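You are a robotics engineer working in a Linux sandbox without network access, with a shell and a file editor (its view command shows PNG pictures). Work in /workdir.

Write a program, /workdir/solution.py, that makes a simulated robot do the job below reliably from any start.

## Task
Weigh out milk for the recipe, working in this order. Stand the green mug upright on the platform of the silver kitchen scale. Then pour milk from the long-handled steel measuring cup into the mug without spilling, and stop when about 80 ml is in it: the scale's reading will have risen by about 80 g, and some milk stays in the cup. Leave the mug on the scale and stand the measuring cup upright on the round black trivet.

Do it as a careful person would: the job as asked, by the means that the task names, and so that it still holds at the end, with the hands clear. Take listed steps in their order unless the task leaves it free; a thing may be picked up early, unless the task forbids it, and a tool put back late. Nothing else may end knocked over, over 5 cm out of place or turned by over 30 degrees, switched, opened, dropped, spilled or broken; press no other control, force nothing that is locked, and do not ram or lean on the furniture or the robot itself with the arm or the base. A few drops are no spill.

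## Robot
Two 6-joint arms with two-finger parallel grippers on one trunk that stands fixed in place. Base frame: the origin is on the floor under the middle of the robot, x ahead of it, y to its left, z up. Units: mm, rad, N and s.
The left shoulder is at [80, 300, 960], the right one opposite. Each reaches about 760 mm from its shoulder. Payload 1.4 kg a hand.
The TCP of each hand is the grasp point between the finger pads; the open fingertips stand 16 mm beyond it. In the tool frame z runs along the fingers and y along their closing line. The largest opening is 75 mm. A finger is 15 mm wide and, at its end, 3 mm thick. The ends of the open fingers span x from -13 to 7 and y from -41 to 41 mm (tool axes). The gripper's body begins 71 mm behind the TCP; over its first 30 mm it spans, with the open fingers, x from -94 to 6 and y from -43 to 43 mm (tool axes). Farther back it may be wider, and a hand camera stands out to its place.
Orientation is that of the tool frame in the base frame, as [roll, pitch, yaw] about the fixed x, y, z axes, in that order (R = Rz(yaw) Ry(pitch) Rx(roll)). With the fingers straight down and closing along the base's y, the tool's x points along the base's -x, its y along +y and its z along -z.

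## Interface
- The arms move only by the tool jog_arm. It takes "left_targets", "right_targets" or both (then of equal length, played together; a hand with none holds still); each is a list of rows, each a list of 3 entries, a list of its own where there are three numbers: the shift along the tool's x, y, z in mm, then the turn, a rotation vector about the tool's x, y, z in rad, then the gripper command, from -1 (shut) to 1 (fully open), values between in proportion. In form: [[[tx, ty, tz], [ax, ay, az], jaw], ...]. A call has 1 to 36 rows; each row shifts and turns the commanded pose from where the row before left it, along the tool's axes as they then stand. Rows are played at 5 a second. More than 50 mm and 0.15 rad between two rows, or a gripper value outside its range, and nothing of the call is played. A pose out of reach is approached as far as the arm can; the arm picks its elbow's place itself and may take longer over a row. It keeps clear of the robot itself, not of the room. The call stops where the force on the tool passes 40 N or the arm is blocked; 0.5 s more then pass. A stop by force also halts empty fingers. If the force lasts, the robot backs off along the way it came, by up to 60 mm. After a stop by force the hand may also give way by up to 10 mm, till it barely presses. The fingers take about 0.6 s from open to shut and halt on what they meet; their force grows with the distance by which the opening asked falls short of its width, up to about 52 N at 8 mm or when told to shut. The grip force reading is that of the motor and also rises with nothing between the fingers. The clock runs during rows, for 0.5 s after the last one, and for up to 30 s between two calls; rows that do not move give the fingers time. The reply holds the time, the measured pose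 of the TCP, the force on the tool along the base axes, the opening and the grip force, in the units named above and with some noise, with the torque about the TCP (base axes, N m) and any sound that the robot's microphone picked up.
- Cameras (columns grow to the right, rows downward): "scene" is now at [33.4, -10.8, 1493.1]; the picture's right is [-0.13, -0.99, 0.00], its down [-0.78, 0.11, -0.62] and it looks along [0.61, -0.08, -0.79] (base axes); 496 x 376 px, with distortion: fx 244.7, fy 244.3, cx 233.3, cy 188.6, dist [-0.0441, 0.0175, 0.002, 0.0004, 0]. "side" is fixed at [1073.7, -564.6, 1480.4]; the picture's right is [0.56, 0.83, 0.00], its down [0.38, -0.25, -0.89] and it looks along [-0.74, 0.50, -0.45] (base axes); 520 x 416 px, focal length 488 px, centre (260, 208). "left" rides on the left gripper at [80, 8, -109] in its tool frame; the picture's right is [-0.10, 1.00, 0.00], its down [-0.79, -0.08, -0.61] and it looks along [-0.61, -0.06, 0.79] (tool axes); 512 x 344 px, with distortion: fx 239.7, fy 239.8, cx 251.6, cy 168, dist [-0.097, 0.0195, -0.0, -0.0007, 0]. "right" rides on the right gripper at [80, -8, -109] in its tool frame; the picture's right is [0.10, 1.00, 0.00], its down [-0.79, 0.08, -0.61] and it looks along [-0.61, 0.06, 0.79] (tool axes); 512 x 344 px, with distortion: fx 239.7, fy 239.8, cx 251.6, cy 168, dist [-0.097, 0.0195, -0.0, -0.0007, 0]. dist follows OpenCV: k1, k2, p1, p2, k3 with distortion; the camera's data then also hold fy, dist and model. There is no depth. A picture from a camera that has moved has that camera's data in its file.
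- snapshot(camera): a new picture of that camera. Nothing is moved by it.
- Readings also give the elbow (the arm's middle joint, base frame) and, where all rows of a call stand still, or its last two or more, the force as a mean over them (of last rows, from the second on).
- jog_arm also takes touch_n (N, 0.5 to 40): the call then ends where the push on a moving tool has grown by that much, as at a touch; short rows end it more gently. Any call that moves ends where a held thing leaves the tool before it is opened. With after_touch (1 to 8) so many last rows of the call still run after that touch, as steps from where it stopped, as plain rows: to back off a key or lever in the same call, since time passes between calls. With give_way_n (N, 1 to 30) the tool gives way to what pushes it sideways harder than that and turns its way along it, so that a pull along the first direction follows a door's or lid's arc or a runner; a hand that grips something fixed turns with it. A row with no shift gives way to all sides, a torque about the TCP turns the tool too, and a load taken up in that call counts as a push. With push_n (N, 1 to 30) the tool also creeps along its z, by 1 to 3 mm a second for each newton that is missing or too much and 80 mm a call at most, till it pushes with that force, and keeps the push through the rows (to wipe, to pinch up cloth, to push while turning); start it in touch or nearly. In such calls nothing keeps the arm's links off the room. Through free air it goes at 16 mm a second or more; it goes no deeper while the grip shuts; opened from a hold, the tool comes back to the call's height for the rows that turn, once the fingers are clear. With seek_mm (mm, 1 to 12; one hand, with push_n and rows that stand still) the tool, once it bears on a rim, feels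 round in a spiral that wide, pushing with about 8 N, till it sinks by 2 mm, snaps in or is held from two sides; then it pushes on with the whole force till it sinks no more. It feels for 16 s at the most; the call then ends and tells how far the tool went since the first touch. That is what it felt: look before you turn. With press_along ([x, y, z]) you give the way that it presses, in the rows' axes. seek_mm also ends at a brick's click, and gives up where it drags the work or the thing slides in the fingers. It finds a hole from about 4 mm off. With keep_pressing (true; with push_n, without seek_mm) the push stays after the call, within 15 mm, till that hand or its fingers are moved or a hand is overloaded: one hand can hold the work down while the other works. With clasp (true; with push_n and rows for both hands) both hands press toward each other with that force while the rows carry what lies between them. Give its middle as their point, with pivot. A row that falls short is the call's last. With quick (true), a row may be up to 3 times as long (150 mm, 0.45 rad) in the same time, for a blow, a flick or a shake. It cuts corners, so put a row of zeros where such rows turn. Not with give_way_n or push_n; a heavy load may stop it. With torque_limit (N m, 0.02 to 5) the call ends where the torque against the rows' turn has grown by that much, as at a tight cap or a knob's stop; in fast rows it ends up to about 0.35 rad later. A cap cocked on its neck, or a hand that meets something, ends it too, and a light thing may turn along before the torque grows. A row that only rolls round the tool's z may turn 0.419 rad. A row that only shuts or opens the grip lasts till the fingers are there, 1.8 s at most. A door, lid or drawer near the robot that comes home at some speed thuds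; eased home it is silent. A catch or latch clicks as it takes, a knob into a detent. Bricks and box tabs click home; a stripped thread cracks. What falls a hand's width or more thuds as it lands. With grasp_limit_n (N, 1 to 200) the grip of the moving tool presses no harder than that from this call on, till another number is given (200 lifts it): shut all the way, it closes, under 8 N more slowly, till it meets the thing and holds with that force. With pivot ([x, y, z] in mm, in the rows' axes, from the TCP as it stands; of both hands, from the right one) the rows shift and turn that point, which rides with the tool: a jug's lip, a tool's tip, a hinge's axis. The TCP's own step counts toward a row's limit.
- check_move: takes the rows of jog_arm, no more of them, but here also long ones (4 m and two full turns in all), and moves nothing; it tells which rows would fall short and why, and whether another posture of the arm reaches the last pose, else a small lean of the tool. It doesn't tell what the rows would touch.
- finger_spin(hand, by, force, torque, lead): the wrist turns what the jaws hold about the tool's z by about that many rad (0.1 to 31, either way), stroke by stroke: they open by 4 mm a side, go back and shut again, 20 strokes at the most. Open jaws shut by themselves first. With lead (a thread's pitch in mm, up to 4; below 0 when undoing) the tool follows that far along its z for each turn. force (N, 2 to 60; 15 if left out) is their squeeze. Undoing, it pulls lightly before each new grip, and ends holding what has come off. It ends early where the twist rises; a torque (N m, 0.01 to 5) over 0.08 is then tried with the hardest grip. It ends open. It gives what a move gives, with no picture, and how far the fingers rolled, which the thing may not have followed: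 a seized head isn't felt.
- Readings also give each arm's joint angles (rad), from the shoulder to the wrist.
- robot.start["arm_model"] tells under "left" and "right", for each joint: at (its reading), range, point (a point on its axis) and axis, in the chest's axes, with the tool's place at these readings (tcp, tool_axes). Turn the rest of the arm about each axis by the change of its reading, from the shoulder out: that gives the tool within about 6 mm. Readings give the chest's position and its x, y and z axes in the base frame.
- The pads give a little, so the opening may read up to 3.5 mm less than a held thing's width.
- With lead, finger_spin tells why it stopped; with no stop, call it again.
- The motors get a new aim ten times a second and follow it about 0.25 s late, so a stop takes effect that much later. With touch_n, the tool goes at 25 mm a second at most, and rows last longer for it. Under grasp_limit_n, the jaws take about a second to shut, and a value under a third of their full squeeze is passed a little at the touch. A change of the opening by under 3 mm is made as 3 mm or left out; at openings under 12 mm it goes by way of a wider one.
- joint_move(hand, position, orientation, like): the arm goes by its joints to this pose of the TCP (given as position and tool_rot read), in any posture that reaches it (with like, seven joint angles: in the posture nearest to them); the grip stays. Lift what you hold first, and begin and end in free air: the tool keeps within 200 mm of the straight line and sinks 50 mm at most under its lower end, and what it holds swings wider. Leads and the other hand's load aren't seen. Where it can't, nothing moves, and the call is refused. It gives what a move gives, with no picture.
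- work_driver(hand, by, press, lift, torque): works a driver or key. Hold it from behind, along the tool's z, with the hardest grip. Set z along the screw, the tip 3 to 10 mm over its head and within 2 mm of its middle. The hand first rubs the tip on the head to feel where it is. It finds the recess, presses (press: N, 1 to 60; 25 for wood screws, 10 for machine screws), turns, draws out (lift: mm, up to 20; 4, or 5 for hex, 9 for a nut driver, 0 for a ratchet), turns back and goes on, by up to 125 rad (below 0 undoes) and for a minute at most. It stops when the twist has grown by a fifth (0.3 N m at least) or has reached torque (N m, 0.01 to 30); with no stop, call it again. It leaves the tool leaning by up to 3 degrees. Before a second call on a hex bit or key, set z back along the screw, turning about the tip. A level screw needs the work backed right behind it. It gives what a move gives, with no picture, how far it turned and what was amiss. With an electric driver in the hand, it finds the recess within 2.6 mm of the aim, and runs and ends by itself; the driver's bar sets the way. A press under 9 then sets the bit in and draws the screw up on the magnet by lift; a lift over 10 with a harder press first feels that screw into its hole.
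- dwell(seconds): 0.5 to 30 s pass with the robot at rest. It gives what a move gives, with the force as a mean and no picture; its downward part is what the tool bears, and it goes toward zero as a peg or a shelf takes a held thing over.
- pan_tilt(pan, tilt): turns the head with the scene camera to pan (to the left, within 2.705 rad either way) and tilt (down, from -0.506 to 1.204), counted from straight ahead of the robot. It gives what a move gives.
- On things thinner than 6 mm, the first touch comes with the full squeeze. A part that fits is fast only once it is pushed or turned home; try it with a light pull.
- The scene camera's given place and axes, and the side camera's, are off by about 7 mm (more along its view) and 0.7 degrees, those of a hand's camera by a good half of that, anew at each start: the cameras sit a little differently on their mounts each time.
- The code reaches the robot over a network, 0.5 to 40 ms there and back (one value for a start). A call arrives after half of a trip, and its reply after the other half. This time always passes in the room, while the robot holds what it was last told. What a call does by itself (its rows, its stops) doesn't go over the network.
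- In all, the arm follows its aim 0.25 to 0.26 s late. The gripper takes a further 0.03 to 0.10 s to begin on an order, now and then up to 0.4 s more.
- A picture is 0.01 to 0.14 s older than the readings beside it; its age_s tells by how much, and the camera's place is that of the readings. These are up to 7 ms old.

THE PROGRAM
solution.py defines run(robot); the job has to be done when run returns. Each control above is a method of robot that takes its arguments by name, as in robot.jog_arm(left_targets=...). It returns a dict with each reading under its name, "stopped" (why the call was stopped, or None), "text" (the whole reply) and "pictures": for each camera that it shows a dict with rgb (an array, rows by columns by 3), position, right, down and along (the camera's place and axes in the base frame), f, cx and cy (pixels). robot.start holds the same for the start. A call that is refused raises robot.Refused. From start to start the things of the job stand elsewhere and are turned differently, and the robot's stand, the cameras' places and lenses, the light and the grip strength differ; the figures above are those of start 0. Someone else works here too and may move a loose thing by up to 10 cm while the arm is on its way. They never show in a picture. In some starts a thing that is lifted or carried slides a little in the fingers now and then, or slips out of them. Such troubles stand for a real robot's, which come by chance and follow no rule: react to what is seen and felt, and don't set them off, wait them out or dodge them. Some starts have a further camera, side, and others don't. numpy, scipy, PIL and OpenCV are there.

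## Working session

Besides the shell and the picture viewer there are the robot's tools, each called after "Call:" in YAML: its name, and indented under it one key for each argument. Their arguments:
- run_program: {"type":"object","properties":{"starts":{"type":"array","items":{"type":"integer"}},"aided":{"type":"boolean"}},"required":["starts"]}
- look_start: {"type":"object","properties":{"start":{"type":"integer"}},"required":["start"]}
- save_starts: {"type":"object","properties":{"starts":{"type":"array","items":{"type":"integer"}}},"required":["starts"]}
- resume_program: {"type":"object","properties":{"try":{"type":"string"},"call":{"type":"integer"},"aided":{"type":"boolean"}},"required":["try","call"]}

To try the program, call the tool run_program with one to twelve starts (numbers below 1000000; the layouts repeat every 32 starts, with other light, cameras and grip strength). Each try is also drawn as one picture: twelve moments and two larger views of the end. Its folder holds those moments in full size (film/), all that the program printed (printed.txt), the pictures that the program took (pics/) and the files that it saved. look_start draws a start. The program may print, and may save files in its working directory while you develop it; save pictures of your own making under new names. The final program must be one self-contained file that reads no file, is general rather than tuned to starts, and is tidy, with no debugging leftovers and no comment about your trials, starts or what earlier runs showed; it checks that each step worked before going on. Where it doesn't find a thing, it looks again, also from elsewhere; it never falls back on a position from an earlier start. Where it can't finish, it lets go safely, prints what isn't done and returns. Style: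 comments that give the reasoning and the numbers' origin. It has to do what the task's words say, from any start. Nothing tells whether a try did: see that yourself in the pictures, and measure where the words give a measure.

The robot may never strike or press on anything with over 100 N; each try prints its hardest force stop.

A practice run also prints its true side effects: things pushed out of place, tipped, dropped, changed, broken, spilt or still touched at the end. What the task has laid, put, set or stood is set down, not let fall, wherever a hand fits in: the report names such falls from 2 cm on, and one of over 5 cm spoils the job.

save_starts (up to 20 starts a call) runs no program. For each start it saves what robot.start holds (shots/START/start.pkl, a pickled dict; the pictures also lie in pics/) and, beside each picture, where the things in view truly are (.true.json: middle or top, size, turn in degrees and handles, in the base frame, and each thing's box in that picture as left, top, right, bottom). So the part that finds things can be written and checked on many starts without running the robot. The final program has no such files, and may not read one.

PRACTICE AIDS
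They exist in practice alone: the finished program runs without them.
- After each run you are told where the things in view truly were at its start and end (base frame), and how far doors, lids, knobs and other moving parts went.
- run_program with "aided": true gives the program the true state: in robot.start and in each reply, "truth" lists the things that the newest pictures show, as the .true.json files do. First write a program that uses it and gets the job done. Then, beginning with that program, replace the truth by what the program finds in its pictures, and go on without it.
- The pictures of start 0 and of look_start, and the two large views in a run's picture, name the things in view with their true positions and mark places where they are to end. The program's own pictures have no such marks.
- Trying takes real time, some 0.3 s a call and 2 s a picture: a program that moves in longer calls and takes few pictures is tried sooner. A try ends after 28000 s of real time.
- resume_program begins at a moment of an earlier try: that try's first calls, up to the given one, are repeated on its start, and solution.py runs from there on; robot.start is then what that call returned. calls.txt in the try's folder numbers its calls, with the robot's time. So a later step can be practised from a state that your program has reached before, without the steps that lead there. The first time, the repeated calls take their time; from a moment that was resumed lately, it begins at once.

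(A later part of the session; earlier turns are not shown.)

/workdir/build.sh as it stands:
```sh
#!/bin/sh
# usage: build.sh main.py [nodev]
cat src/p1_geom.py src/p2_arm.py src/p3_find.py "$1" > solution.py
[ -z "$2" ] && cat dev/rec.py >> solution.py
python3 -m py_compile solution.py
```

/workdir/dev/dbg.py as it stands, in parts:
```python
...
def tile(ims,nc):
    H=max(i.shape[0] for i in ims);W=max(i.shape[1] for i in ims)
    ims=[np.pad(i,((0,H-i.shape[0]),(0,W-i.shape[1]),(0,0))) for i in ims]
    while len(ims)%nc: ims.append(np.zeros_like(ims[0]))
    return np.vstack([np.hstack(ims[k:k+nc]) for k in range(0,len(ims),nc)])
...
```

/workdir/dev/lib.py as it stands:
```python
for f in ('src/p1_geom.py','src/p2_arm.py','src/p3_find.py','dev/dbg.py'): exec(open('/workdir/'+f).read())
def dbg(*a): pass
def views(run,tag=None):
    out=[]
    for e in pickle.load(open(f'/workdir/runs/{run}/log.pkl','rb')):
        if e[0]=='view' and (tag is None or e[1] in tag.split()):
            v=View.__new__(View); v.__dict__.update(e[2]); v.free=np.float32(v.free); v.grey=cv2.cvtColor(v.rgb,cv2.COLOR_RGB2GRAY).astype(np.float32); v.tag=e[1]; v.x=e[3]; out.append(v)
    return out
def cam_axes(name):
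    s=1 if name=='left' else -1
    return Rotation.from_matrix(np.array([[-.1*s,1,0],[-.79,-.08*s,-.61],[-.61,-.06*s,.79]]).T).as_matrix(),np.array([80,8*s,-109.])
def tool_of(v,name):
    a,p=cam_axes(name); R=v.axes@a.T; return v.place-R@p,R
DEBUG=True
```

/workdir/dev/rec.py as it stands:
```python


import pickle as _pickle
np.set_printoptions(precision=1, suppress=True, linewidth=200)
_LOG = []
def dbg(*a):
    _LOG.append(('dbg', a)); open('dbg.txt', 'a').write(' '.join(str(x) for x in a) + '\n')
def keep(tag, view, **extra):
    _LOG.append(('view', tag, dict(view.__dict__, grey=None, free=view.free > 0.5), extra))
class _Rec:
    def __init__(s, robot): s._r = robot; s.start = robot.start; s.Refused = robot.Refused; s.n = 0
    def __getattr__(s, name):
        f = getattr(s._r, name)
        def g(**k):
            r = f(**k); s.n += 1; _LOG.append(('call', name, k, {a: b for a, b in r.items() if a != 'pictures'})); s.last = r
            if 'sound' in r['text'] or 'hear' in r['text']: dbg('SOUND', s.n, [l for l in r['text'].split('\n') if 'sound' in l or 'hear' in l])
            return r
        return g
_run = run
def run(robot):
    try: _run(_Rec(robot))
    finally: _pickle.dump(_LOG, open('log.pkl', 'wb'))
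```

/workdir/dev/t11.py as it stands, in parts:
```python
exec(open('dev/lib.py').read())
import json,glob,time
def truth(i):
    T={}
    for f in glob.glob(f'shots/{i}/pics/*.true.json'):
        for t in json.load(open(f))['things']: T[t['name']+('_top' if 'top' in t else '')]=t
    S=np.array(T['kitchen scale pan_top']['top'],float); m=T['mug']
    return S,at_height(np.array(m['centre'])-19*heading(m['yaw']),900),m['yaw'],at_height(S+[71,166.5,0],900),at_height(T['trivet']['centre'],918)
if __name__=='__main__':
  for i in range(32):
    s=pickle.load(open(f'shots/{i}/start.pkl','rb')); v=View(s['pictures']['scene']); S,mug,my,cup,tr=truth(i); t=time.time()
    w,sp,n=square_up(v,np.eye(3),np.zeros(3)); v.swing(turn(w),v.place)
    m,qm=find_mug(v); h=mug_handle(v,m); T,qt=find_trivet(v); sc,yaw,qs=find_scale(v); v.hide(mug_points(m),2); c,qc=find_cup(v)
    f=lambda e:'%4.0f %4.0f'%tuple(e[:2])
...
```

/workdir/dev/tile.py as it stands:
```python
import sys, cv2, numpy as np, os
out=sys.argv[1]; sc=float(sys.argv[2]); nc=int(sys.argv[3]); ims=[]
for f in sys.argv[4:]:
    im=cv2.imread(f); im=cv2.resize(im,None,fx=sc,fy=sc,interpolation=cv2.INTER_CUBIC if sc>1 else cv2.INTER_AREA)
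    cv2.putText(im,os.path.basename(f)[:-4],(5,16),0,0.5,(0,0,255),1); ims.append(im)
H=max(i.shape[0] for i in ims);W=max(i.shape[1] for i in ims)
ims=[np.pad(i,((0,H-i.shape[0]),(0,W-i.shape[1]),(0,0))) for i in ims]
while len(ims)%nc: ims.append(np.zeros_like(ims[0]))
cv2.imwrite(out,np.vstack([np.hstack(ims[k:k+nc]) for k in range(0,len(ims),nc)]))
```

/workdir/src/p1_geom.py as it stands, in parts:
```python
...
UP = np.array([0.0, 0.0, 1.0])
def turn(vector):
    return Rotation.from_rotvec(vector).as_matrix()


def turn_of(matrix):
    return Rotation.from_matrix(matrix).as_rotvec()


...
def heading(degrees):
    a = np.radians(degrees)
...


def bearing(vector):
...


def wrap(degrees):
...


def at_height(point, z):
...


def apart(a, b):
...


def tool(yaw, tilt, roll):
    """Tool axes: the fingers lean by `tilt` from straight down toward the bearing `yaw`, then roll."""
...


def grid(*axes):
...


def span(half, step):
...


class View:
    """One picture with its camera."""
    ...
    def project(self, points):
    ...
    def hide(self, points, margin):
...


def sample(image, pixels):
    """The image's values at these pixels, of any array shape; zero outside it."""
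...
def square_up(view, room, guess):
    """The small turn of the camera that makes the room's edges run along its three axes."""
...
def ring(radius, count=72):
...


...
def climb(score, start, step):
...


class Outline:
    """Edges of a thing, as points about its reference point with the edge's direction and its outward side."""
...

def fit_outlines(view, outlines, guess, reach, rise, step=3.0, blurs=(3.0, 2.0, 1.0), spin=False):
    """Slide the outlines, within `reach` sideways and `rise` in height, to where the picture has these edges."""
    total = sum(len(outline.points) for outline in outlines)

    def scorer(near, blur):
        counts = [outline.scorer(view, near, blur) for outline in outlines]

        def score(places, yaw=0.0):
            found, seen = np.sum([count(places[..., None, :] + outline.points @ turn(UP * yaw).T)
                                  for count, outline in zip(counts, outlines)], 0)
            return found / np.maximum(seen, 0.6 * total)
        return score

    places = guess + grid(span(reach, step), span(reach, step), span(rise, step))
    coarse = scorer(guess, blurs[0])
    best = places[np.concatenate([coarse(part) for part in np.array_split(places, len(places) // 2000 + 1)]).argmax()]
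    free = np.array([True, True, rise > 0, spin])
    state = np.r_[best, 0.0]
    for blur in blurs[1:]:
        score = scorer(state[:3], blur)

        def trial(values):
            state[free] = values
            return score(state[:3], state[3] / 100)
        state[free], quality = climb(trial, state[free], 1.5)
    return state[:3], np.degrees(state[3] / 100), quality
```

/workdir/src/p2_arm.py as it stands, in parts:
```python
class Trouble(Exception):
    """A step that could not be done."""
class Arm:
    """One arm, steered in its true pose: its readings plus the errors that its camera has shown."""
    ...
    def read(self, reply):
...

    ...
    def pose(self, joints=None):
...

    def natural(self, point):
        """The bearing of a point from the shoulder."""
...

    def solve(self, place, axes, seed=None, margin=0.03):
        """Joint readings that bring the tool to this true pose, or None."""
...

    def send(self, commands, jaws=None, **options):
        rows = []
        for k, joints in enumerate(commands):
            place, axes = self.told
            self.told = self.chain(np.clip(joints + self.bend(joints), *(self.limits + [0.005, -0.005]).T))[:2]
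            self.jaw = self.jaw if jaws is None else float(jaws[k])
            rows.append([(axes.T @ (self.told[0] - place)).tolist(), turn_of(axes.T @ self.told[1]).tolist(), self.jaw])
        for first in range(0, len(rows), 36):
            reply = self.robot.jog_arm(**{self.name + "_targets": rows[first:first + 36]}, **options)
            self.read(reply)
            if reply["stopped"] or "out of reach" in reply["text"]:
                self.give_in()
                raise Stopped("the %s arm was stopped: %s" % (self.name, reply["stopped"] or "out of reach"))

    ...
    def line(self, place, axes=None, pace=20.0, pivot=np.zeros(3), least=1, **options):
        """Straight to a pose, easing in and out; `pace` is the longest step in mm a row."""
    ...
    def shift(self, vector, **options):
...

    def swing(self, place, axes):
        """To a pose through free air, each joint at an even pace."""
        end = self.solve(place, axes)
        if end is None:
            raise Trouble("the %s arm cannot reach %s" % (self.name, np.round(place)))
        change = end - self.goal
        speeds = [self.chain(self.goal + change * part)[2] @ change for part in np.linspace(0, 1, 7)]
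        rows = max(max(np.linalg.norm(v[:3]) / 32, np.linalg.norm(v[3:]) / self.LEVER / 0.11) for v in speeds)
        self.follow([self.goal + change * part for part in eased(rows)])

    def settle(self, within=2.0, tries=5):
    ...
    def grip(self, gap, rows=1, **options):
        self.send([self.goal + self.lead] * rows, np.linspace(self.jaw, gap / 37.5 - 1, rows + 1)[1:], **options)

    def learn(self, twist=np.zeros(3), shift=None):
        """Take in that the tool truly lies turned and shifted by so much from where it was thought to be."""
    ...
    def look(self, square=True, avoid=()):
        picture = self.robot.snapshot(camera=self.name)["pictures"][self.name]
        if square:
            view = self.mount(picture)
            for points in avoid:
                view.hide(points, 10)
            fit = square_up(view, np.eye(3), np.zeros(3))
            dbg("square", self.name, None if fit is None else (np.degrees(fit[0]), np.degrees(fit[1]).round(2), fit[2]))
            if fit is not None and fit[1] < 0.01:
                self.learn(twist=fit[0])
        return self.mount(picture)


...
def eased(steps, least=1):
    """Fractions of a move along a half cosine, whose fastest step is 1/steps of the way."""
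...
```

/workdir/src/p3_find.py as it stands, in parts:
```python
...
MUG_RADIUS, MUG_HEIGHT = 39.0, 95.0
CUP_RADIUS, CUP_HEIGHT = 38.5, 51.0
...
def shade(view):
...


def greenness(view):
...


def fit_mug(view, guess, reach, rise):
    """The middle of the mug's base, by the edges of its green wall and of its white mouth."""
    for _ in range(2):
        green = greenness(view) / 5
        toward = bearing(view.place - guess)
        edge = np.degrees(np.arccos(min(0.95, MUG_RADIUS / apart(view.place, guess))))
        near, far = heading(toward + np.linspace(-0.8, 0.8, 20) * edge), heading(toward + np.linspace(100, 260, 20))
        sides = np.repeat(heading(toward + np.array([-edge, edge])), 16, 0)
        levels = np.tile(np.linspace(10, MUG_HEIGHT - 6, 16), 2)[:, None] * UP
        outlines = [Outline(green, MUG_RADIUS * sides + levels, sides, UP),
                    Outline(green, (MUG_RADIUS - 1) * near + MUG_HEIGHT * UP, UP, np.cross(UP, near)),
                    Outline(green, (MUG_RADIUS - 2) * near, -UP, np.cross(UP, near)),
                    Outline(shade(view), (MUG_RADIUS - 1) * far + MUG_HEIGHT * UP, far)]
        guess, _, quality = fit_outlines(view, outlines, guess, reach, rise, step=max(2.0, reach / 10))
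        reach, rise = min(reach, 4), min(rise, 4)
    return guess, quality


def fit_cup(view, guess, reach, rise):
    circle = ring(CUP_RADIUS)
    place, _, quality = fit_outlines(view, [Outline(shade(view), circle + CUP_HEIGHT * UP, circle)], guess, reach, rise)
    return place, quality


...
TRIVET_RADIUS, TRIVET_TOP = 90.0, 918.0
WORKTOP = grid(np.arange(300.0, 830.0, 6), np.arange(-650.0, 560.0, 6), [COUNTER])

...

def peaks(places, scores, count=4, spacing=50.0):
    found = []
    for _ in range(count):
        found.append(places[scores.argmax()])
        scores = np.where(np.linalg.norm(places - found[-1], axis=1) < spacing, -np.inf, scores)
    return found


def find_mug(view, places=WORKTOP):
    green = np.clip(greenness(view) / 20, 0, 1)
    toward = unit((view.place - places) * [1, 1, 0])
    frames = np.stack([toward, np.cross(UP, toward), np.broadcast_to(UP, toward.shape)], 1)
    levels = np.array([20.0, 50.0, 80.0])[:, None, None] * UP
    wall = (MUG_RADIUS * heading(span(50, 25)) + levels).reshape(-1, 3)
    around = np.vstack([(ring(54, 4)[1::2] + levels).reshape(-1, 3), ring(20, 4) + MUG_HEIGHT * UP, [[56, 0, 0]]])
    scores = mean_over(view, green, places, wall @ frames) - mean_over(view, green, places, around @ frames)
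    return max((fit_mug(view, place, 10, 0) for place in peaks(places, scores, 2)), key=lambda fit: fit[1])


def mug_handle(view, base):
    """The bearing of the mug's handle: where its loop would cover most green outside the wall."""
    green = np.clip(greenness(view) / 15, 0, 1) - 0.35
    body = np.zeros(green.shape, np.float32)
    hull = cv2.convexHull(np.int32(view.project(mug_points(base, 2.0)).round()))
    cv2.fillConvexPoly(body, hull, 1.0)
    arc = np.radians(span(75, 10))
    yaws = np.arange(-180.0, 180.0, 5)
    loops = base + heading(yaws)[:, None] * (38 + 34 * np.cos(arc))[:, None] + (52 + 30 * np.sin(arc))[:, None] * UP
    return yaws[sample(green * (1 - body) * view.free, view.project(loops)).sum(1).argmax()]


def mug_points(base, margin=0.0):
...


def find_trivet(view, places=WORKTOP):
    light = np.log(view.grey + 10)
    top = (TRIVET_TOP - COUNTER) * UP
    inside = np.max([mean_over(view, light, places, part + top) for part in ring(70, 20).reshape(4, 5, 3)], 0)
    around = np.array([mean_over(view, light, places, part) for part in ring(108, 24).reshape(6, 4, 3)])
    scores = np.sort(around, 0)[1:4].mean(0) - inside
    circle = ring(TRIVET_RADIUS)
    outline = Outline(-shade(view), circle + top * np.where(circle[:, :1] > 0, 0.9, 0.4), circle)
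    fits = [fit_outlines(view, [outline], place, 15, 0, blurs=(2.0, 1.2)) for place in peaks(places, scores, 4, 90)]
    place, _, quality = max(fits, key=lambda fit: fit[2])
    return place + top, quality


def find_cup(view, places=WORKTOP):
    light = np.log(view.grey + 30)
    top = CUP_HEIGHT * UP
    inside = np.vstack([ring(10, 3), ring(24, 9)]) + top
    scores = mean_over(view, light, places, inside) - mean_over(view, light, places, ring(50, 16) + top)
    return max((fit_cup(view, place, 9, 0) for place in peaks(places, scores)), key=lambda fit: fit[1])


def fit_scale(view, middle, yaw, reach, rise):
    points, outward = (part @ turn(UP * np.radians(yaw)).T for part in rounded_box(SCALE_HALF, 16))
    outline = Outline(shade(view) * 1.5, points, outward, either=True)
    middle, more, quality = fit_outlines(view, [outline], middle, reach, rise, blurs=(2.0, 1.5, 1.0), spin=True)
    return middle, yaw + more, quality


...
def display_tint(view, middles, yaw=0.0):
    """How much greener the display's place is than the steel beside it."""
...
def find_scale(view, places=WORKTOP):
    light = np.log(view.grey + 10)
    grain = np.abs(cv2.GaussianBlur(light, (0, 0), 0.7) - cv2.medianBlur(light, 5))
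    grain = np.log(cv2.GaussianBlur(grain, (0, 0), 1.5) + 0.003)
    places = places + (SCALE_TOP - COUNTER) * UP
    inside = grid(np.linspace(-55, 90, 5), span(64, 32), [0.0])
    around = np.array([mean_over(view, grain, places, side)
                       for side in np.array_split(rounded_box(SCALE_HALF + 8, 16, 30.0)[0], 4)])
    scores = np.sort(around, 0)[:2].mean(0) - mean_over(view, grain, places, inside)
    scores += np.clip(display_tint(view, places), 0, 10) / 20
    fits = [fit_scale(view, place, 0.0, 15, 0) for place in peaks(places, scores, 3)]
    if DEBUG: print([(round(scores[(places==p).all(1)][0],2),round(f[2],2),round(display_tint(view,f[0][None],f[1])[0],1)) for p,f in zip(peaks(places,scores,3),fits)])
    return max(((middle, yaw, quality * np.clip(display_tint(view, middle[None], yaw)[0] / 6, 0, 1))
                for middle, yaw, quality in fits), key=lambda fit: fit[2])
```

```bash
cd /workdir && python3 - <<'E'
s=open('src/p3_find.py').read()
a=s.index('    fits = [fit_scale(view, place')
s=s[:a]+'''    middle, yaw, quality = fit_scale(view, places[scores.argmax()], 0.0, 15, 0)
    return middle, yaw, quality * np.clip(display_tint(view, middle[None], yaw)[0] / 5, 0, 1)


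def cup_handle(view, base):
    """The bearing of the cup's handle: the spoke at the rim's height that stands out most from both its sides."""
    yaws = np.arange(-180.0, 180.0, 1.5)
    spokes = base + CUP_HEIGHT * UP + heading(yaws)[:, None] * np.arange(48.0, 122.0, 4)[:, None]
    left, middle, right = (sample(shade(view), view.project(spokes + side * heading(yaws + 90)[:, None]))
                           for side in (14, 0, -14))
    ridge = np.maximum(np.minimum(middle - left, middle - right), np.minimum(left - middle, right - middle))
    scores = np.tanh(ridge / 2).mean(1)
    return yaws[scores.argmax()], scores.max()
'''
s=s.replace('''    """The bearing of the mug's handle: where its loop would cover most green outside the wall."""''','''    """For each of BEARINGS, how much green outside the mug's wall a handle that points there would cover."""''')
s=s.replace('''    yaws = np.arange(-180.0, 180.0, 5)
    loops = base + heading(yaws)[:, None]''','''    loops = base + heading(BEARINGS)[:, None]''')
s=s.replace("return yaws[sample(green * (1 - body) * view.free, view.project(loops)).sum(1).argmax()]","return sample(green * (1 - body) * view.free, view.project(loops)).sum(1)")
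s=s.replace("WORKTOP = grid","BEARINGS = np.arange(-180.0, 180.0, 5)\nWORKTOP = grid")
open('src/p3_find.py','w').write(s)

s=open('src/p2_arm.py').read()
s=s.replace('''    def send(self, commands, jaws=None, **options):
        rows = []
        for k, joints in enumerate(commands):''','''    def send(self, commands, gap=None, **options):
        jaws = np.linspace(self.jaw, self.jaw if gap is None else gap / 37.5 - 1, len(commands) + 1)[1:]
        rows = []
        for joints, jaw in zip(commands, jaws):''')
s=s.replace("self.jaw = self.jaw if jaws is None else float(jaws[k])","self.jaw = float(jaw)")
s=s.replace("self.send([self.goal + self.lead] * rows, np.linspace(self.jaw, gap / 37.5 - 1, rows + 1)[1:], **options)","self.send([self.goal + self.lead] * rows, gap, **options)")
s=s.replace('''    def swing(self, place, axes):''','''    def swing(self, place, axes, **options):''').replace("for part in eased(rows)])","for part in eased(rows)], **options)")
s=s.replace('''            dbg("square", self.name, None if fit is None else (np.degrees(fit[0]), np.degrees(fit[1]).round(2), fit[2]))''','''            dbg(" sq", self.name[0], None if fit is None else "%s %.2f %d" % (np.degrees(fit[0]), np.degrees(fit[1]), fit[2]))''')
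open('src/p2_arm.py','w').write(s)
E
cat > dev/t13.py <<'E'
__name__='x'; exec(open('dev/t11.py').read())
out=[]
for i in range(32):
    s=pickle.load(open(f'shots/{i}/start.pkl','rb')); v=View(s['pictures']['scene']); S,mug,my,cup,tr=truth(i)
    c,q=fit_cup(v,cup,24,0); h,qh=cup_handle(v,c); out.append('%.0f/%.2f'%(h,qh))
print(' '.join(out))
E
python3 dev/t13.py
cat > src/p4_job.py <<'E'


NO_LOAD = 0.0, np.zeros(3)
GRIP_REACH, GRIP_SKEW = 74.0, 55.0
PLATFORM, PLATFORM_HALF = np.array([18.0, 0.0, 0.0]), np.array([70.0, 73.0])


class Lost(Trouble):
    """A thing is not where it was last seen."""


def wall_grip(base, yaw, tilt, side):
    lean = np.radians(tilt)
    depth = np.interp(tilt, [30, 70], [18, 9])
    half = ((depth + 7 * np.sin(lean)) * np.tan(lean) + 7 * np.cos(lean) + 17) / 2
    out = (np.sqrt(35 ** 2 - half ** 2) + MUG_RADIUS) / 2
    place = base + (MUG_HEIGHT - depth) * UP + (half - 17) * heading(yaw) + side * out * heading(yaw + 90)
    return place, tool(yaw, tilt, 0)


def handle_grip(base, handle):
    return base + (CUP_HEIGHT - 1) * UP + GRIP_REACH * heading(handle), tool(handle + GRIP_SKEW, 90, 90)


class Job:
    def __init__(self, robot):
        self.robot = robot
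        self.left, self.right = Arm(robot, "left"), Arm(robot, "right")

    def park(self, arm):
        side = 1 if arm is self.left else -1
        arm.swing(np.array([280, 420 * side, 1150.0]), tool(15 * side, 40, 0))

    def unfold(self):
        for arm in (self.left, self.right):
            height = arm.pose()[0][2]
            if height < 1000:
                arm.shift([-30, 0, 0])
                arm.shift((1030 - height) * UP)
            self.park(arm)

    def overviews(self):
        for pan, tilt in ((0.0, 0.8), (0.3, 0.7), (-0.3, 0.7), (0.0, 0.95)):
            self.robot.pan_tilt(pan=pan, tilt=tilt)
            view = View(self.robot.snapshot(camera="scene")["pictures"]["scene"])
            fit = square_up(view, np.eye(3), np.zeros(3))
            if fit is not None and np.linalg.norm(fit[0]) < 0.04:
                view.swing(turn(fit[0]), view.place)
            keep("scene", view)
            yield view

    def survey(self):
        for view in self.overviews():
            self.mug, mug_quality = find_mug(view)
            self.mug_handle = mug_handle(view, self.mug)
            self.scale, self.scale_yaw, scale_quality = find_scale(view)
            self.trivet, trivet_quality = find_trivet(view)
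            view.hide(mug_points(self.mug), 2)
            self.cup, cup_quality = find_cup(view)
            self.cup_handle = cup_handle(view, self.cup)[0]
            dbg("survey", self.mug, self.scale, self.cup, self.cup_handle, self.trivet, "q %.2f %.2f %.2f %.2f" % (mug_quality, scale_quality, cup_quality, trivet_quality))
            if min(mug_quality, scale_quality, trivet_quality) > 0.55 and cup_quality > 0.85:
                return
        raise Trouble("the mug, the scale, the cup and the trivet are not all in sight")

    def on_scale(self, offset):
        return self.scale + turn(UP * np.radians(self.scale_yaw)) @ offset

    def sight(self, arm, fit, base, reach, anchor=False):
        view = arm.look(avoid=[self.trivet + ring(TRIVET_RADIUS + 10)])
        found, quality = fit(view, base, reach, reach)
        keep(fit.__name__, view, found=found, base=base)
        dbg(fit.__name__, arm.name[0], found - base, "%.2f" % quality)
        if quality < 0.55:
            raise Lost("not found")
        arm.learn(shift=base - found if anchor else (base[2] - found[2]) * UP)
        self.last = view, found
        return base if anchor else at_height(found, base[2])

    def plan_mug(self, arm, handle, spot):
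        def least_tilt(base, yaw):
            return next((tilt for tilt in range(40, 72, 3)
                         if arm.solve(*wall_grip(base + 30 * UP, yaw, tilt, 0)) is not None), 99)

        place, axes = handle_grip(self.cup, self.cup_handle)
        fin = np.array([[-7, 0, 16], [-23, 0, -9], [-43, 0, -28], [-68, 0, -40], [-94, 0, -47], [-94, 0, -75]])
        busy = np.vstack([place + fin @ axes.T, self.cup + np.outer([105, 126], heading(self.cup_handle))])
        takes = {yaw: least_tilt(self.mug + 18 * UP, yaw) for yaw in arm.natural(self.mug) + span(45, 15)}
        puts = {yaw: least_tilt(spot, yaw) for yaw in arm.natural(spot) + span(30, 15)}

        def cost(pair):
            take, put = pair
            room = min(apart(spot + 77 * heading(handle + put - take), point) for point in busy)
            swerve = abs(take - arm.natural(self.mug)) + abs(put - arm.natural(spot))
            return max(takes[take], puts[put]) + 0.1 * swerve + max(0, 40 - room)

        take, put = min(itertools.product(takes, puts), key=cost)
        dbg("plan", arm.name, "handle %.0f take %.0f put %.0f final %.0f" % (handle, take, put, wrap(handle + put - take)), takes[take], puts[put], cost((take, put)))
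        return take, put, max(takes[take], puts[put]), -1 if wrap(handle - take) > 0 else 1

    def move_mug(self):
        spot = self.on_scale(PLATFORM + [5, -15, 0])
        arm = min((self.left, self.right), key=lambda a: max(apart(a.points[0], p) for p in (self.mug, spot)))
        yaw = arm.natural(self.mug)
        place = self.mug - 110 * heading(yaw) + 170 * UP
        tilt = next((t for t in range(25, 70, 5) if arm.solve(place, tool(yaw, t, 0)) is not None), 70)
        arm.swing(place, tool(yaw, tilt, 0), gap=56)
        try:
            self.mug = self.sight(arm, fit_mug, self.mug, 35, anchor=True)
            handle = BEARINGS[np.argmax(self.mug_handle + mug_handle(*self.last))]
            take, put, tilt, side = self.plan_mug(arm, handle, spot)
            for back, up in ((65, 12), (8, 32)):
                place, axes = wall_grip(self.mug, take, tilt, side)
                arm.line(place - back * axes[:, 2] + up * UP, axes, pace=15)
                self.mug = self.sight(arm, fit_mug, self.mug, 12)
        except Lost:
            arm.shift(30 * UP - 60 * heading(yaw))
            self.park(arm)
            raise
        place, axes = wall_grip(self.mug, take, tilt, side)
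        arm.line(place + 30 * UP - 5 * heading(take), pace=6)
        arm.settle()
        arm.line(place, axes, pace=6)
        arm.settle()
        dbg("at mug", arm.pose()[0] - place)
        arm.grip(0, rows=5)
        arm.load = 3.0, axes.T @ (self.mug + 50 * UP - place)
        dbg("gap", arm.gap)
        arm.shift(42 * UP, pace=10)
        dbg("lifted", arm.gap, arm.pose()[0] - place)
        keep("lift", arm.look(False))
        place, axes = wall_grip(spot, put, tilt, side)
        arm.line(place + 24 * UP, axes, pace=15)
        arm.settle(3)
        dbg("hover", arm.gap, arm.pose()[0] - place)
        keep("hover", arm.look(False), scale=self.scale)
        arm.line(place - 2 * UP, axes, pace=5)
        dbg("low", arm.pose()[0] - place)
        arm.load = NO_LOAD
        arm.shift(-4 * UP, pace=4)
        dbg("down", arm.pose()[0] - place)
        arm.line(arm.pose()[0])
        arm.grip(50, rows=4)
        arm.line(place + 35 * UP - 5 * heading(put), pace=8)
        arm.shift(10 * UP - 60 * axes[:, 2])
        self.mug = self.sight(arm, fit_mug, spot, 20)
        arm.shift(20 * UP - 80 * heading(put))
        if arm is self.left:
            self.park(arm)

    def watch(self):
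        arm = self.right
        if self.robot.start["pictures"]["scene"]["f"] > 240:
            place, axes = self.on_scale(np.array([-162.0, -79, 44])), tool(self.scale_yaw + 40, 50, 105)
        else:
            place, axes = self.on_scale(np.array([-76.0, -104, 56])), tool(self.scale_yaw + 80, 60, 105)
        arm.swing(place + [-20, -30, 70], axes, gap=0)
        for k in range(2):
            view = arm.look()
            view.hide(mug_points(self.mug, 12), 2)
            found, yaw, quality = fit_scale(view, self.scale, self.scale_yaw, 21, 21)
            keep("scale", view, found=found)
            dbg("scale", found - self.scale, "%.1f %.2f" % (yaw, quality))
            arm.learn(shift=self.scale - found)
            if k == 0:
                arm.line(place, axes)
        view = arm.look(False)
        found, quality = fit_mug(view, self.mug, 15, 0)
        dbg("mug R", found - self.mug, found - self.scale, "%.2f" % quality)

    def take_cup(self):
        arm = self.left
        yaw = arm.natural(self.mug) - 25
        axes = tool(yaw, 70, 90)
        arm.swing(self.mug + 175 * UP - 75 * heading(yaw) - 10 * axes[:, 0], axes, gap=36)
        self.sight(arm, fit_mug, self.mug, 35, anchor=True)
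        self.at_mug = arm.error.copy()
        yaw = self.cup_handle + GRIP_SKEW
        for back, up, pitch, aside, reach in ((70, 85, 30, 25, 30), (60, 45, 20, 15, 12), (55, 20, 12, 8, 9)):
            place, axes = handle_grip(self.cup, self.cup_handle)
            arm.line(place - back * axes[:, 2] + up * UP + aside * axes[:, 0], tool(yaw, 90 - pitch, 90))
            self.cup = self.sight(arm, fit_cup, self.cup, reach)
        place, axes = handle_grip(self.cup, self.cup_handle)
        lean = turn(np.radians(3) * axes[:, 2]) @ tool(yaw, 82, 90)
        arm.line(place - 48 * axes[:, 2] + 3 * UP, lean, pace=6)
        arm.settle(1.5)
        keep("before", arm.look(False), base=self.cup)
        arm.line(place + 3 * UP, lean, pace=6)
        dbg("at cup", arm.pose()[0] - place)
        arm.settle(1.5)
        dbg("at cup", arm.pose()[0] - place)
        keep("at", arm.look(False), base=self.cup)
        arm.grip(14, rows=4)
        self.held = axes.T @ (self.cup + CUP_HEIGHT * UP - place)
        arm.load = 1.0, self.held - [0, 30, 0]
        arm.line(place + 12 * UP, axes, least=8, pace=6, gap=0)
        dbg("shut", arm.gap, arm.pose()[0] - place)
        keep("shut", arm.look(False))
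        arm.load = 2.5, arm.load[1]
        arm.line(place + 60 * UP, axes, pace=8)
        dbg("lift", arm.gap, arm.pose()[0] - place, np.degrees(turn_of(arm.pose()[1] @ axes.T)))
        keep("lift", arm.look())

    def tip(self, angle, **options):
        arm = self.left
        yaw = arm.natural(self.mug) - 35
        level, way = tool(yaw, 90, 90), heading(yaw + 110)
        self.lip = self.held + CUP_RADIUS * level.T @ way
        axes = turn(np.cross(UP, way) * np.radians(angle)) @ level
        height = MUG_HEIGHT + np.interp(angle, [0, 10, 18, 45, 65], [90, 72, 62, 52, 42])
        return self.mug + 8 * way + height * UP - axes @ self.lip, axes

    def pour(self):
        arm = self.left
        arm.error = self.at_mug
        place, axes = self.tip(0)
        arm.line(at_height(arm.pose(arm.goal)[0], place[2]), tool(self.cup_handle + GRIP_SKEW, 90, 90), pace=12)
        arm.line(place, axes, pace=12)
        keep("over", arm.look())
        arm.line(place, axes, pace=6)
        arm.settle(3)
        self.robot.snapshot(camera="scene")
        for angle in range(9, 52, 3):
            arm.line(*self.tip(angle), pace=6, pivot=self.lip)
            place, axes = arm.pose()
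            dbg("pour", angle, "%.1f" % np.degrees(np.arccos(axes[2, 1])), place + axes @ self.lip - self.mug, self.robot.last["clock"])
            keep("lcd", self.right.look(False), angle=angle, scale=self.scale, yaw=self.scale_yaw)
            if angle in (36,):
                self.robot.snapshot(camera="scene")
                self.robot.snapshot(camera="left")
        for angle in (30, 10, 0):
            arm.line(*self.tip(angle), pace=12, pivot=self.lip)
        keep("lcd", self.right.look(False), angle=0, scale=self.scale, yaw=self.scale_yaw)
        arm.load = 1.7, arm.load[1]

    def put_cup(self):
        arm = self.left
        axes = tool(arm.natural(self.trivet) - 10, 90, 90)
        place = self.trivet + CUP_HEIGHT * UP - axes @ self.held
        arm.line(at_height(place, arm.pose()[0][2]), axes, pace=15)
        keep("trivetR", self.right.look(False))
        arm.line(place + 35 * UP, axes, pace=12)
        keep("trivet", arm.look(avoid=[self.trivet + ring(TRIVET_RADIUS + 10)]))
        keep("trivetR", self.right.look(False))
        self.robot.snapshot(camera="scene")
        arm.line(place + 15 * UP, axes)
        arm.settle(3)
        for k in range(6):
            arm.shift(-5 * UP, pace=4)
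            dbg("down", "%.1f" % (arm.pose(arm.goal)[0] - place)[2], arm.pose()[0] - place)
        arm.load = NO_LOAD
        arm.line(arm.pose()[0] + 2 * UP)
        arm.grip(26, rows=5)
        keep("open", arm.look(False))
        arm.shift(-55 * axes[:, 2] - 8 * axes[:, 0], pace=8)
        arm.shift(120 * UP)
        self.park(arm)
        self.right.shift([-30, -40, 100])
        self.park(self.right)


def run(robot):
    job = Job(robot)
    job.unfold()
    for _ in range(3):
        job.survey()
        try:
            job.move_mug()
            break
        except Lost:
            pass
    job.watch()
    job.take_cup()
    job.pour()
    job.put_cup()
E
./build.sh src/p4_job.py
```

```text
-90/0.88 -88/0.94 -92/0.88 -90/0.94 -90/0.85 -92/0.87 -92/0.84 -92/0.91 -90/0.92 -88/0.89 -90/0.79 -92/0.89 -90/0.84 -90/0.82 -90/0.88 -90/0.88 -92/0.96 -92/0.92 -90/0.90 -90/0.87 -90/0.92 -90/0.91 -90/0.90 -90/0.91 -90/0.91 -90/0.84 -90/0.88 -90/0.88 -90/0.87 -90/0.89 -90/0.97 -90/0.88
```

Call:
run_program:
  starts: [0]
  aided: true

```text
start 0: the program crashed; ended at 40 s after 27 calls; force stops 0; side effects: none; picture: runs/009_start0/film.png
truly, at the start (base frame, mm): mug middle [422.0, -239.0, 947.0], turned -71.0 degrees; kitchen scale pan top [588.0, -50.0, 918.0], turned -90.0 degrees; measuring cup middle [659.0, 73.0, 926.0], turned -90.0 degrees; trivet top [430.0, 196.0, 918.0], turned 146.0 degrees; trivet middle [430.0, 196.0, 909.0], turned 146.0 degrees; crumb tub middle [722.0, 375.0, 926.0], turned -73.0 degrees; kitchen scale tare button middle [484.0, -105.0, 919.0], slid to -0.0 (shut 0.0, open 2.0)
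truly, at the end (base frame, mm): mug middle [611.0, -72.0, 965.0], turned -53.0 degrees; kitchen scale pan top [588.0, -50.0, 918.0], turned -90.0 degrees; measuring cup middle [659.0, 73.0, 926.0], turned -90.0 degrees; trivet top [430.0, 196.0, 918.0], turned 146.0 degrees; kitchen scale middle [570.0, -50.0, 909.0], turned -90.0 degrees; kitchen scale tare button middle [484.0, -105.0, 919.0], slid to -0.0 (shut 0.0, open 2.0); trivet middle [430.0, 196.0, 909.0], turned 146.0 degrees; top right drawer unit drawer middle [559.0, -200.0, 781.0], slid to 0.0 (shut 0.0, open 475.0); herb jar lid middle [834.0, 243.0, 1028.0], turned 11.0 degrees; herb jar middle [834.0, 243.0, 967.0], turned 11.0 degrees; lid middle [970.0, -40.0, 1054.0], turned -80.0 degrees; jar of pasta sauce middle [970.0, -40.0, 979.0], turned -80.0 degrees; second right drawer unit drawer middle [559.0, -200.0, 637.0], slid to 0.0 (shut 0.0, open 475.0); breadcrumb canister lid middle [1000.0, 70.0, 1019.0], turned -100.0 degrees; breadcrumb canister middle [1000.0, 70.0, 960.0], turned -100.0 degrees; crumb tub middle [722.0, 375.0, 926.0], turned -73.0 degrees
truly, parts that move: kitchen scale tare button slides from 0 (shut) to 2 (open) mm: -0 at the start, -0 to -0 on the way, -0 at the end; top right drawer unit drawer slides from 0 (shut) to 475 (open) mm: 0 at the start, 0 to 0 on the way, 0 at the end; second right drawer unit drawer slides from 0 (shut) to 475 (open) mm: 0 at the start, 0 to 0 on the way, 0 at the end
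Traceback (most recent call last):
  File "solution.py", line 890, in run
    try: _run(_Rec(robot))
         ~~~~^^^^^^^^^^^^^
  File "solution.py", line 862, in run
    job.move_mug()
    ~~~~~~~~~~~~^^
  File "solution.py", line 738, in move_mug
    arm.line(place + 35 * UP - 5 * heading(put), pace=8)
    ~~~~~~~~^^^^^^^^^^^^^^^^^^^^^^^^^^^^^^^^^^^^^^^^^^^^
  File "solution.py", line 363, in line
    self.trace(poses, **options)
    ~~~~~~~~~~^^^^^^^^^^^^^^^^^^
  File "solution.py", line 350, in trace
    raise Trouble("the %s arm cannot reach %s" % (self.name, np.round(place)))
<run_path>.Trouble: the right arm cannot reach [ 577.  -27. 1023.]
```

```bash
cd /workdir && cat runs/009_start0/dbg.txt && sed -i 's/wall_grip(base + 30 \* UP, yaw, tilt, 0)/wall_grip(base + 40 * UP + 8 * heading(yaw), yaw, tilt, 0)/' src/p4_job.py && ./build.sh src/p4_job.py
```

```text
survey [ 413.1 -216.5  900. ] [564.9 -44.3 918. ] [653.4 120.4 900. ] -90.0 [426.7 198.9 918. ] q 0.84 0.75 0.99 0.81
 sq r [ 3.9  2.5 -2. ] 0.12 189
fit_mug r [ 1.   7.4 -0.2] 0.89
plan right handle -75 take 13 put 25 final -64 40 43 43.0
 sq r [-0.1 -0.2  0.2] 0.21 189
fit_mug r [-1.6 -0.3  2.9] 0.83
 sq r [-0.1 -0.6 -0.4] 0.28 186
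fit_mug r [ 2.3 -2.8  2. ] 0.76
at mug [-0.2  0.1 -0.6]
gap 8.3
lifted 3.2 [-3.7 -4.6 38.7]
hover 3.2 [ 1.7  0.  27.1]
low [-0.1  0.4 24.5]
down [ 1.4  1.6 22.4]
```

Call:
run_program:
  starts: [0]

```text
start 0: the program crashed; ended at 42 s after 24 calls; force stops 0; side effects: none; picture: runs/010_start0/film.png
truly, at the start (base frame, mm): mug middle [422.0, -239.0, 947.0], turned -71.0 degrees; kitchen scale pan top [588.0, -50.0, 918.0], turned -90.0 degrees; measuring cup middle [659.0, 73.0, 926.0], turned -90.0 degrees; trivet top [430.0, 196.0, 918.0], turned 146.0 degrees; trivet middle [430.0, 196.0, 909.0], turned 146.0 degrees; crumb tub middle [722.0, 375.0, 926.0], turned -73.0 degrees; kitchen scale tare button middle [484.0, -105.0, 919.0], slid to -0.0 (shut 0.0, open 2.0)
truly, at the end (base frame, mm): mug middle [511.0, -183.0, 952.0], turned -38.0 degrees; kitchen scale pan top [588.0, -50.0, 918.0], turned -90.0 degrees; measuring cup middle [659.0, 73.0, 926.0], turned -90.0 degrees; trivet top [430.0, 196.0, 918.0], turned 146.0 degrees; kitchen scale tare button middle [484.0, -105.0, 919.0], slid to -0.0 (shut 0.0, open 2.0); kitchen scale middle [570.0, -50.0, 909.0], turned -90.0 degrees; top right drawer unit drawer middle [559.0, -200.0, 781.0], slid to 0.0 (shut 0.0, open 475.0); trivet middle [430.0, 196.0, 909.0], turned 146.0 degrees; second right drawer unit drawer middle [559.0, -200.0, 637.0], slid to 0.0 (shut 0.0, open 475.0)
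truly, parts that move: kitchen scale tare button slides from 0 (shut) to 2 (open) mm: -0 at the start, -0 to -0 on the way, -0 at the end; top right drawer unit drawer slides from 0 (shut) to 475 (open) mm: 0 at the start, 0 to 0 on the way, 0 at the end; second right drawer unit drawer slides from 0 (shut) to 475 (open) mm: 0 at the start, 0 to 0 on the way, 0 at the end
Traceback (most recent call last):
  File "solution.py", line 890, in run
    try: _run(_Rec(robot))
         ~~~~^^^^^^^^^^^^^
  File "solution.py", line 862, in run
    job.move_mug()
    ~~~~~~~~~~~~^^
  File "solution.py", line 727, in move_mug
    arm.line(place + 24 * UP, axes, pace=15)
    ~~~~~~~~^^^^^^^^^^^^^^^^^^^^^^^^^^^^^^^^
  File "solution.py", line 363, in line
    self.trace(poses, **options)
    ~~~~~~~~~~^^^^^^^^^^^^^^^^^^
  File "solution.py", line 351, in trace
    self.follow(path[1:], **options)
    ~~~~~~~~~~~^^^^^^^^^^^^^^^^^^^^^
  File "solution.py", line 343, in follow
    self.send(commands, **options)
    ~~~~~~~~~^^^^^^^^^^^^^^^^^^^^^
  File "solution.py", line 333, in send
    raise Stopped("the %s arm was stopped: %s" % (self.name, reply["stopped"] or "out of reach"))
<run_path>.Stopped: the right arm was stopped: stopped in row 16 (right hand): the held thing left the tool; the commanded pose is now the measured one
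```

```bash
cd /workdir && tail -6 runs/010_start0/dbg.txt; python3 - <<'E'
import pickle,numpy as np
for run in ('009_start0','010_start0'):
  L=pickle.load(open(f'/workdir/runs/{run}/log.pkl','rb'))
  for e in L[-26:]:
    if e[0]=='call' and e[1]=='jog_arm':
        r=e[3]; print(r['clock'],r['right_position'],r['right_finger_gap'],r['right_grip_force'],r['right_ft_force'],[l for l in r['text'].split('\n') if not any(l.startswith(k) for k in ('clock','left','right','chest','head'))])
E
python3 dev/tile.py dev/a.png 0.8 4 $(ls runs/009_start0/pics/*_right.png | tail -4)  $(ls runs/010_start0/pics/*_right.png | tail -4)
```

```text
fit_mug r [-1.4 -0.7  3.7] 0.80
 sq r [-0.   0.3  0.1] 0.26 236
fit_mug r [-0.9 -1.4 -2. ] 0.77
at mug [-0.1  0.9 -0.8]
gap 9.0
lifted 8.6 [-5.1 -1.2 36.4]
17.8 [409.2, -185.0, 1016.3] 56.2 0.2 [0.5, 0.9, 1.6] []
18.6 [409.6, -184.9, 1016.9] 56.2 0.0 [0.3, -0.2, -1.4] []
20.7 [414.5, -184.1, 988.1] 56.2 0.0 [0.0, 1.2, 2.1] []
22.6 [414.7, -184.0, 985.1] 8.3 52.2 [-1.9, -0.5, 0.2] []
24.6 [410.1, -188.6, 1027.2] 3.2 51.5 [-2.3, -1.0, -8.0] []
30.2 [575.7, -26.9, 1033.3] 3.2 51.9 [-10.0, -5.9, -5.6] []
30.9 [578.4, -23.4, 1033.3] 3.2 52.2 [-5.4, -2.9, -3.7] []
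31.7 [578.7, -21.8, 1034.4] 3.2 52.1 [8.3, 4.6, 3.7] []
32.4 [575.6, -24.2, 1033.7] 3.2 52.1 [-9.0, -6.7, -5.6] []
33.3 [580.6, -21.8, 1034.0] 3.2 52.0 [9.1, 4.9, 3.1] []
34.1 [580.8, -22.2, 1033.2] 3.2 52.1 [-2.9, -0.4, -2.6] []
36.4 [579.7, -22.0, 1030.6] 3.2 51.9 [4.3, 2.3, 5.0] []
37.4 [581.0, -21.1, 1028.8] 3.2 52.0 [0.5, 0.5, 8.2] []
38.5 [584.2, -18.7, 1031.3] 3.2 52.4 [-6.2, -4.2, -3.1] []
40.3 [580.9, -20.4, 1030.2] 50.0 0.0 [4.3, 3.0, 2.1] []
24.3 [315.5, -289.2, 1074.2] 56.2 0.0 [2.2, -2.0, 2.5] []
27.9 [378.8, -252.3, 1045.3] 56.2 0.0 [1.9, -0.5, 2.6] []
29.9 [416.6, -250.1, 1025.2] 56.2 0.0 [-4.3, -0.5, -1.9] []
31.6 [417.9, -250.5, 1017.5] 56.2 0.1 [0.2, 0.3, 2.2] []
33.7 [423.3, -250.5, 987.8] 56.2 0.0 [0.7, 0.9, 2.8] []
35.5 [423.5, -251.0, 987.5] 9.0 52.1 [-1.2, 0.6, 1.8] []
37.4 [418.0, -252.9, 1025.0] 8.6 51.8 [1.3, -0.4, -5.5] []
41.6 [519.5, -121.0, 1046.3] 0.0 40.0 [0.1, 0.0, -0.8] ['stopped in row 16 (right hand): the held thing left the tool; the commanded pose is now the measured one']
```

View /workdir/dev/a.png

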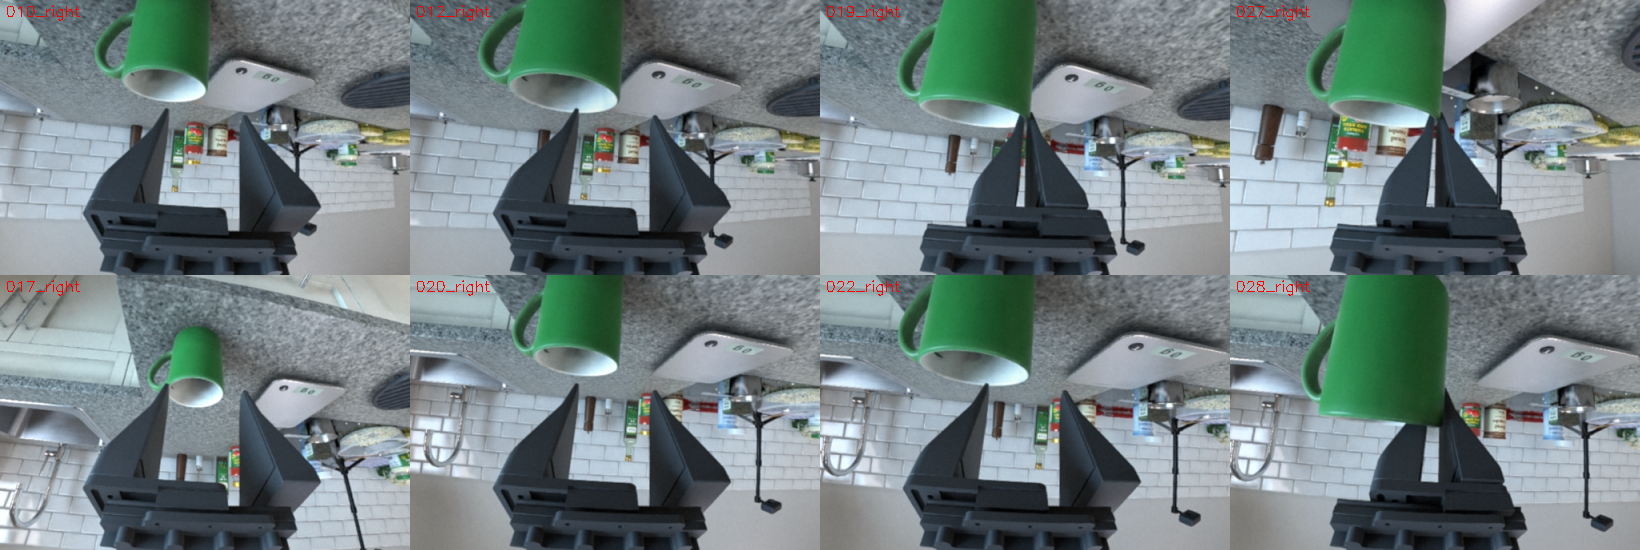

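```bash
cd /workdir && python3 - <<'E'
s=open('src/p1_geom.py').read()
a=s.index('def fit_outlines')
s=s[:a]+'''def fit_outlines(view, outlines, guess, reach, rise, step=3.0, blurs=(3.0, 2.0, 1.0), hinges=()):
    """Slide the outlines by up to `reach` sideways and `rise` in height, and turn them a little about the base
    axes listed in `hinges`, to where the picture has these edges. Gives the place, the turn and the share found."""
    every = np.vstack([outline.points for outline in outlines])
    centre = every.mean(0)

    def scorer(near, blur):
        counts = [outline.scorer(view, near, blur) for outline in outlines]

        def score(places, rotation=np.eye(3)):
            found, seen = np.sum([count(places[..., None, :] + centre + (outline.points - centre) @ rotation.T)
                                  for count, outline in zip(counts, outlines)], 0)
            return found / np.maximum(seen, 0.6 * len(every))
        return score

    places = guess + grid(span(reach, step), span(reach, step), span(rise, step))
    coarse = scorer(guess, blurs[0])
    scores = np.concatenate([coarse(part) for part in np.array_split(places, len(places) // 2000 + 1)])
    # Turns are counted in hundredths of a radian, which move an outline about as much as a millimetre does.
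    state = np.r_[places[scores.argmax()], np.zeros(3)]
    free = np.r_[True, True, rise > 0, np.isin(range(3), hinges)]
    for blur in blurs[1:]:
        score = scorer(state[:3], blur)

        def trial(values):
            state[free] = values
            return score(state[:3], turn(state[3:] / 100)) - 1e-4 * state[3:] @ state[3:]
        state[free], quality = climb(trial, state[free], 2.0)
    rotation = turn(state[3:] / 100)
    return state[:3] + centre - rotation @ centre, rotation, quality
'''
open('src/p1_geom.py','w').write(s)

s=open('src/p3_find.py').read()
a=s.index('def fit_mug'); b=s.index('def fit_cup')
s=s[:a]+'''def fit_mug(view, base, reach, rise, lean=np.eye(3), loose=False):
    """The middle of the mug's base, by the edges of its green wall and white mouth; if `loose`, also its lean."""
    green, light = greenness(view) / 5, shade(view)
    for _ in range(2):
        eye = (view.place - base) @ lean
        edge = np.degrees(np.arccos(min(0.95, MUG_RADIUS / np.hypot(*eye[:2]))))
        near, far, sides = (heading(bearing(eye) + angles) @ lean.T for angles in (
            np.linspace(-0.8, 0.8, 20) * edge, np.linspace(100, 260, 20), np.repeat([-edge, edge], 16)))
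        up = lean @ UP
        levels = np.tile(np.linspace(10, MUG_HEIGHT - 6, 16), 2)[:, None] * up
        outlines = [Outline(green, MUG_RADIUS * sides + levels, sides, up),
                    Outline(green, (MUG_RADIUS - 1) * near + MUG_HEIGHT * up, up, np.cross(up, near)),
                    Outline(green, (MUG_RADIUS - 2) * near, -up, np.cross(up, near))]
        if eye[2] > MUG_HEIGHT + 15:
            outlines.append(Outline(light, (MUG_RADIUS - 1) * far + MUG_HEIGHT * up, far, np.cross(up, far)))
        base, more, quality = fit_outlines(view, outlines, base, reach, rise, step=max(2.0, max(reach, rise) / 10),
                                           hinges=(0, 1) if loose else ())
        lean, reach, rise = more @ lean, min(reach, 4), min(rise, 4)
    return base, lean, quality


'''+s[b:]
s=s.replace('''    place, _, quality = fit_outlines(view, [Outline(shade(view), circle + CUP_HEIGHT * UP, circle)], guess, reach, rise)
    return place, quality''','''    return fit_outlines(view, [Outline(shade(view), circle + CUP_HEIGHT * UP, circle)], guess, reach, rise)''')
s=s.replace("for place in peaks(places, scores)), key=lambda fit: fit[1])","for place in peaks(places, scores)), key=quality_of)")
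s=s.replace("    return max((fit_mug(view, place, 10, 0) for place in peaks(places, scores, 2)), key=lambda fit: fit[1])",
'''    return max((fit_mug(view, place, 10, 0) for place in peaks(places, scores, 2)), key=quality_of)''')
s=s.replace("def peaks(","def quality_of(fit):\n    return fit[-1]\n\n\ndef peaks(")
s=s.replace("key=lambda fit: fit[2]","key=quality_of")
s=s.replace('''blurs=(2.0, 1.5, 1.0), spin=True)
    return middle, yaw + more, quality''','''blurs=(2.0, 1.5, 1.0), hinges=(2,))
    return middle, yaw + bearing(more[:, 0]), quality''')
open('src/p3_find.py','w').write(s)
E
cat > src/exp3.py <<'E'
exec(open('/dev/null').read())
def run(robot):
    job = Job(robot); arm = job.right; arm.jaw=-1
    arm.shift(40*UP); arm.shift([-80,-40,0]); job.park(arm)
    for v in job.overviews(): break
    mug=np.array([496,-171,900.]); yaw=arm.natural(mug)
    arm.swing(mug - 110 * heading(yaw) + 170 * UP, tool(yaw, 25, 0), gap=42); keep('mug',arm.look())
    place, axes = wall_grip(mug, yaw, 46, 1)
    arm.line(place - 65 * axes[:, 2] + 25 * UP, axes, pace=15); keep('mug',arm.look())
E
cat src/p4_job.py src/exp3.py | grep -v "dev/null" > /tmp/m.py; ./build.sh /tmp/m.py; tail -3 runs/010_start0/calls.txt
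```

```text
22 37.4 s jog_arm
23 37.4 s snapshot
24 41.6 s jog_arm
```

Call:
resume_program:
  try: "010_start0"
  call: 24

```text
start 0: the program ran to its end; ended at 58 s after 9 calls; force stops 0; side effects: none; picture: runs/011_start0/film.png
truly, at the start (base frame, mm): mug middle [422.0, -239.0, 947.0], turned -71.0 degrees; kitchen scale pan top [588.0, -50.0, 918.0], turned -90.0 degrees; measuring cup middle [659.0, 73.0, 926.0], turned -90.0 degrees; trivet top [430.0, 196.0, 918.0], turned 146.0 degrees; trivet middle [430.0, 196.0, 909.0], turned 146.0 degrees; crumb tub middle [722.0, 375.0, 926.0], turned -73.0 degrees; kitchen scale tare button middle [484.0, -105.0, 919.0], slid to -0.0 (shut 0.0, open 2.0)
truly, at the end (base frame, mm): mug middle [511.0, -183.0, 952.0], turned -38.0 degrees; kitchen scale pan top [588.0, -50.0, 918.0], turned -90.0 degrees; measuring cup middle [659.0, 73.0, 926.0], turned -90.0 degrees; trivet top [430.0, 196.0, 918.0], turned 146.0 degrees; kitchen scale tare button middle [484.0, -105.0, 919.0], slid to -0.0 (shut 0.0, open 2.0); kitchen scale middle [570.0, -50.0, 909.0], turned -90.0 degrees; top right drawer unit drawer middle [559.0, -200.0, 781.0], slid to 0.0 (shut 0.0, open 475.0); trivet middle [430.0, 196.0, 909.0], turned 146.0 degrees; second right drawer unit drawer middle [559.0, -200.0, 637.0], slid to 0.0 (shut 0.0, open 475.0)
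truly, parts that move: kitchen scale tare button slides from 0 (shut) to 2 (open) mm: -0 at the start, -0 to -0 on the way, -0 at the end; top right drawer unit drawer slides from 0 (shut) to 475 (open) mm: 0 at the start, 0 to 0 on the way, 0 at the end; second right drawer unit drawer slides from 0 (shut) to 475 (open) mm: 0 at the start, 0 to 0 on the way, 0 at the end
```

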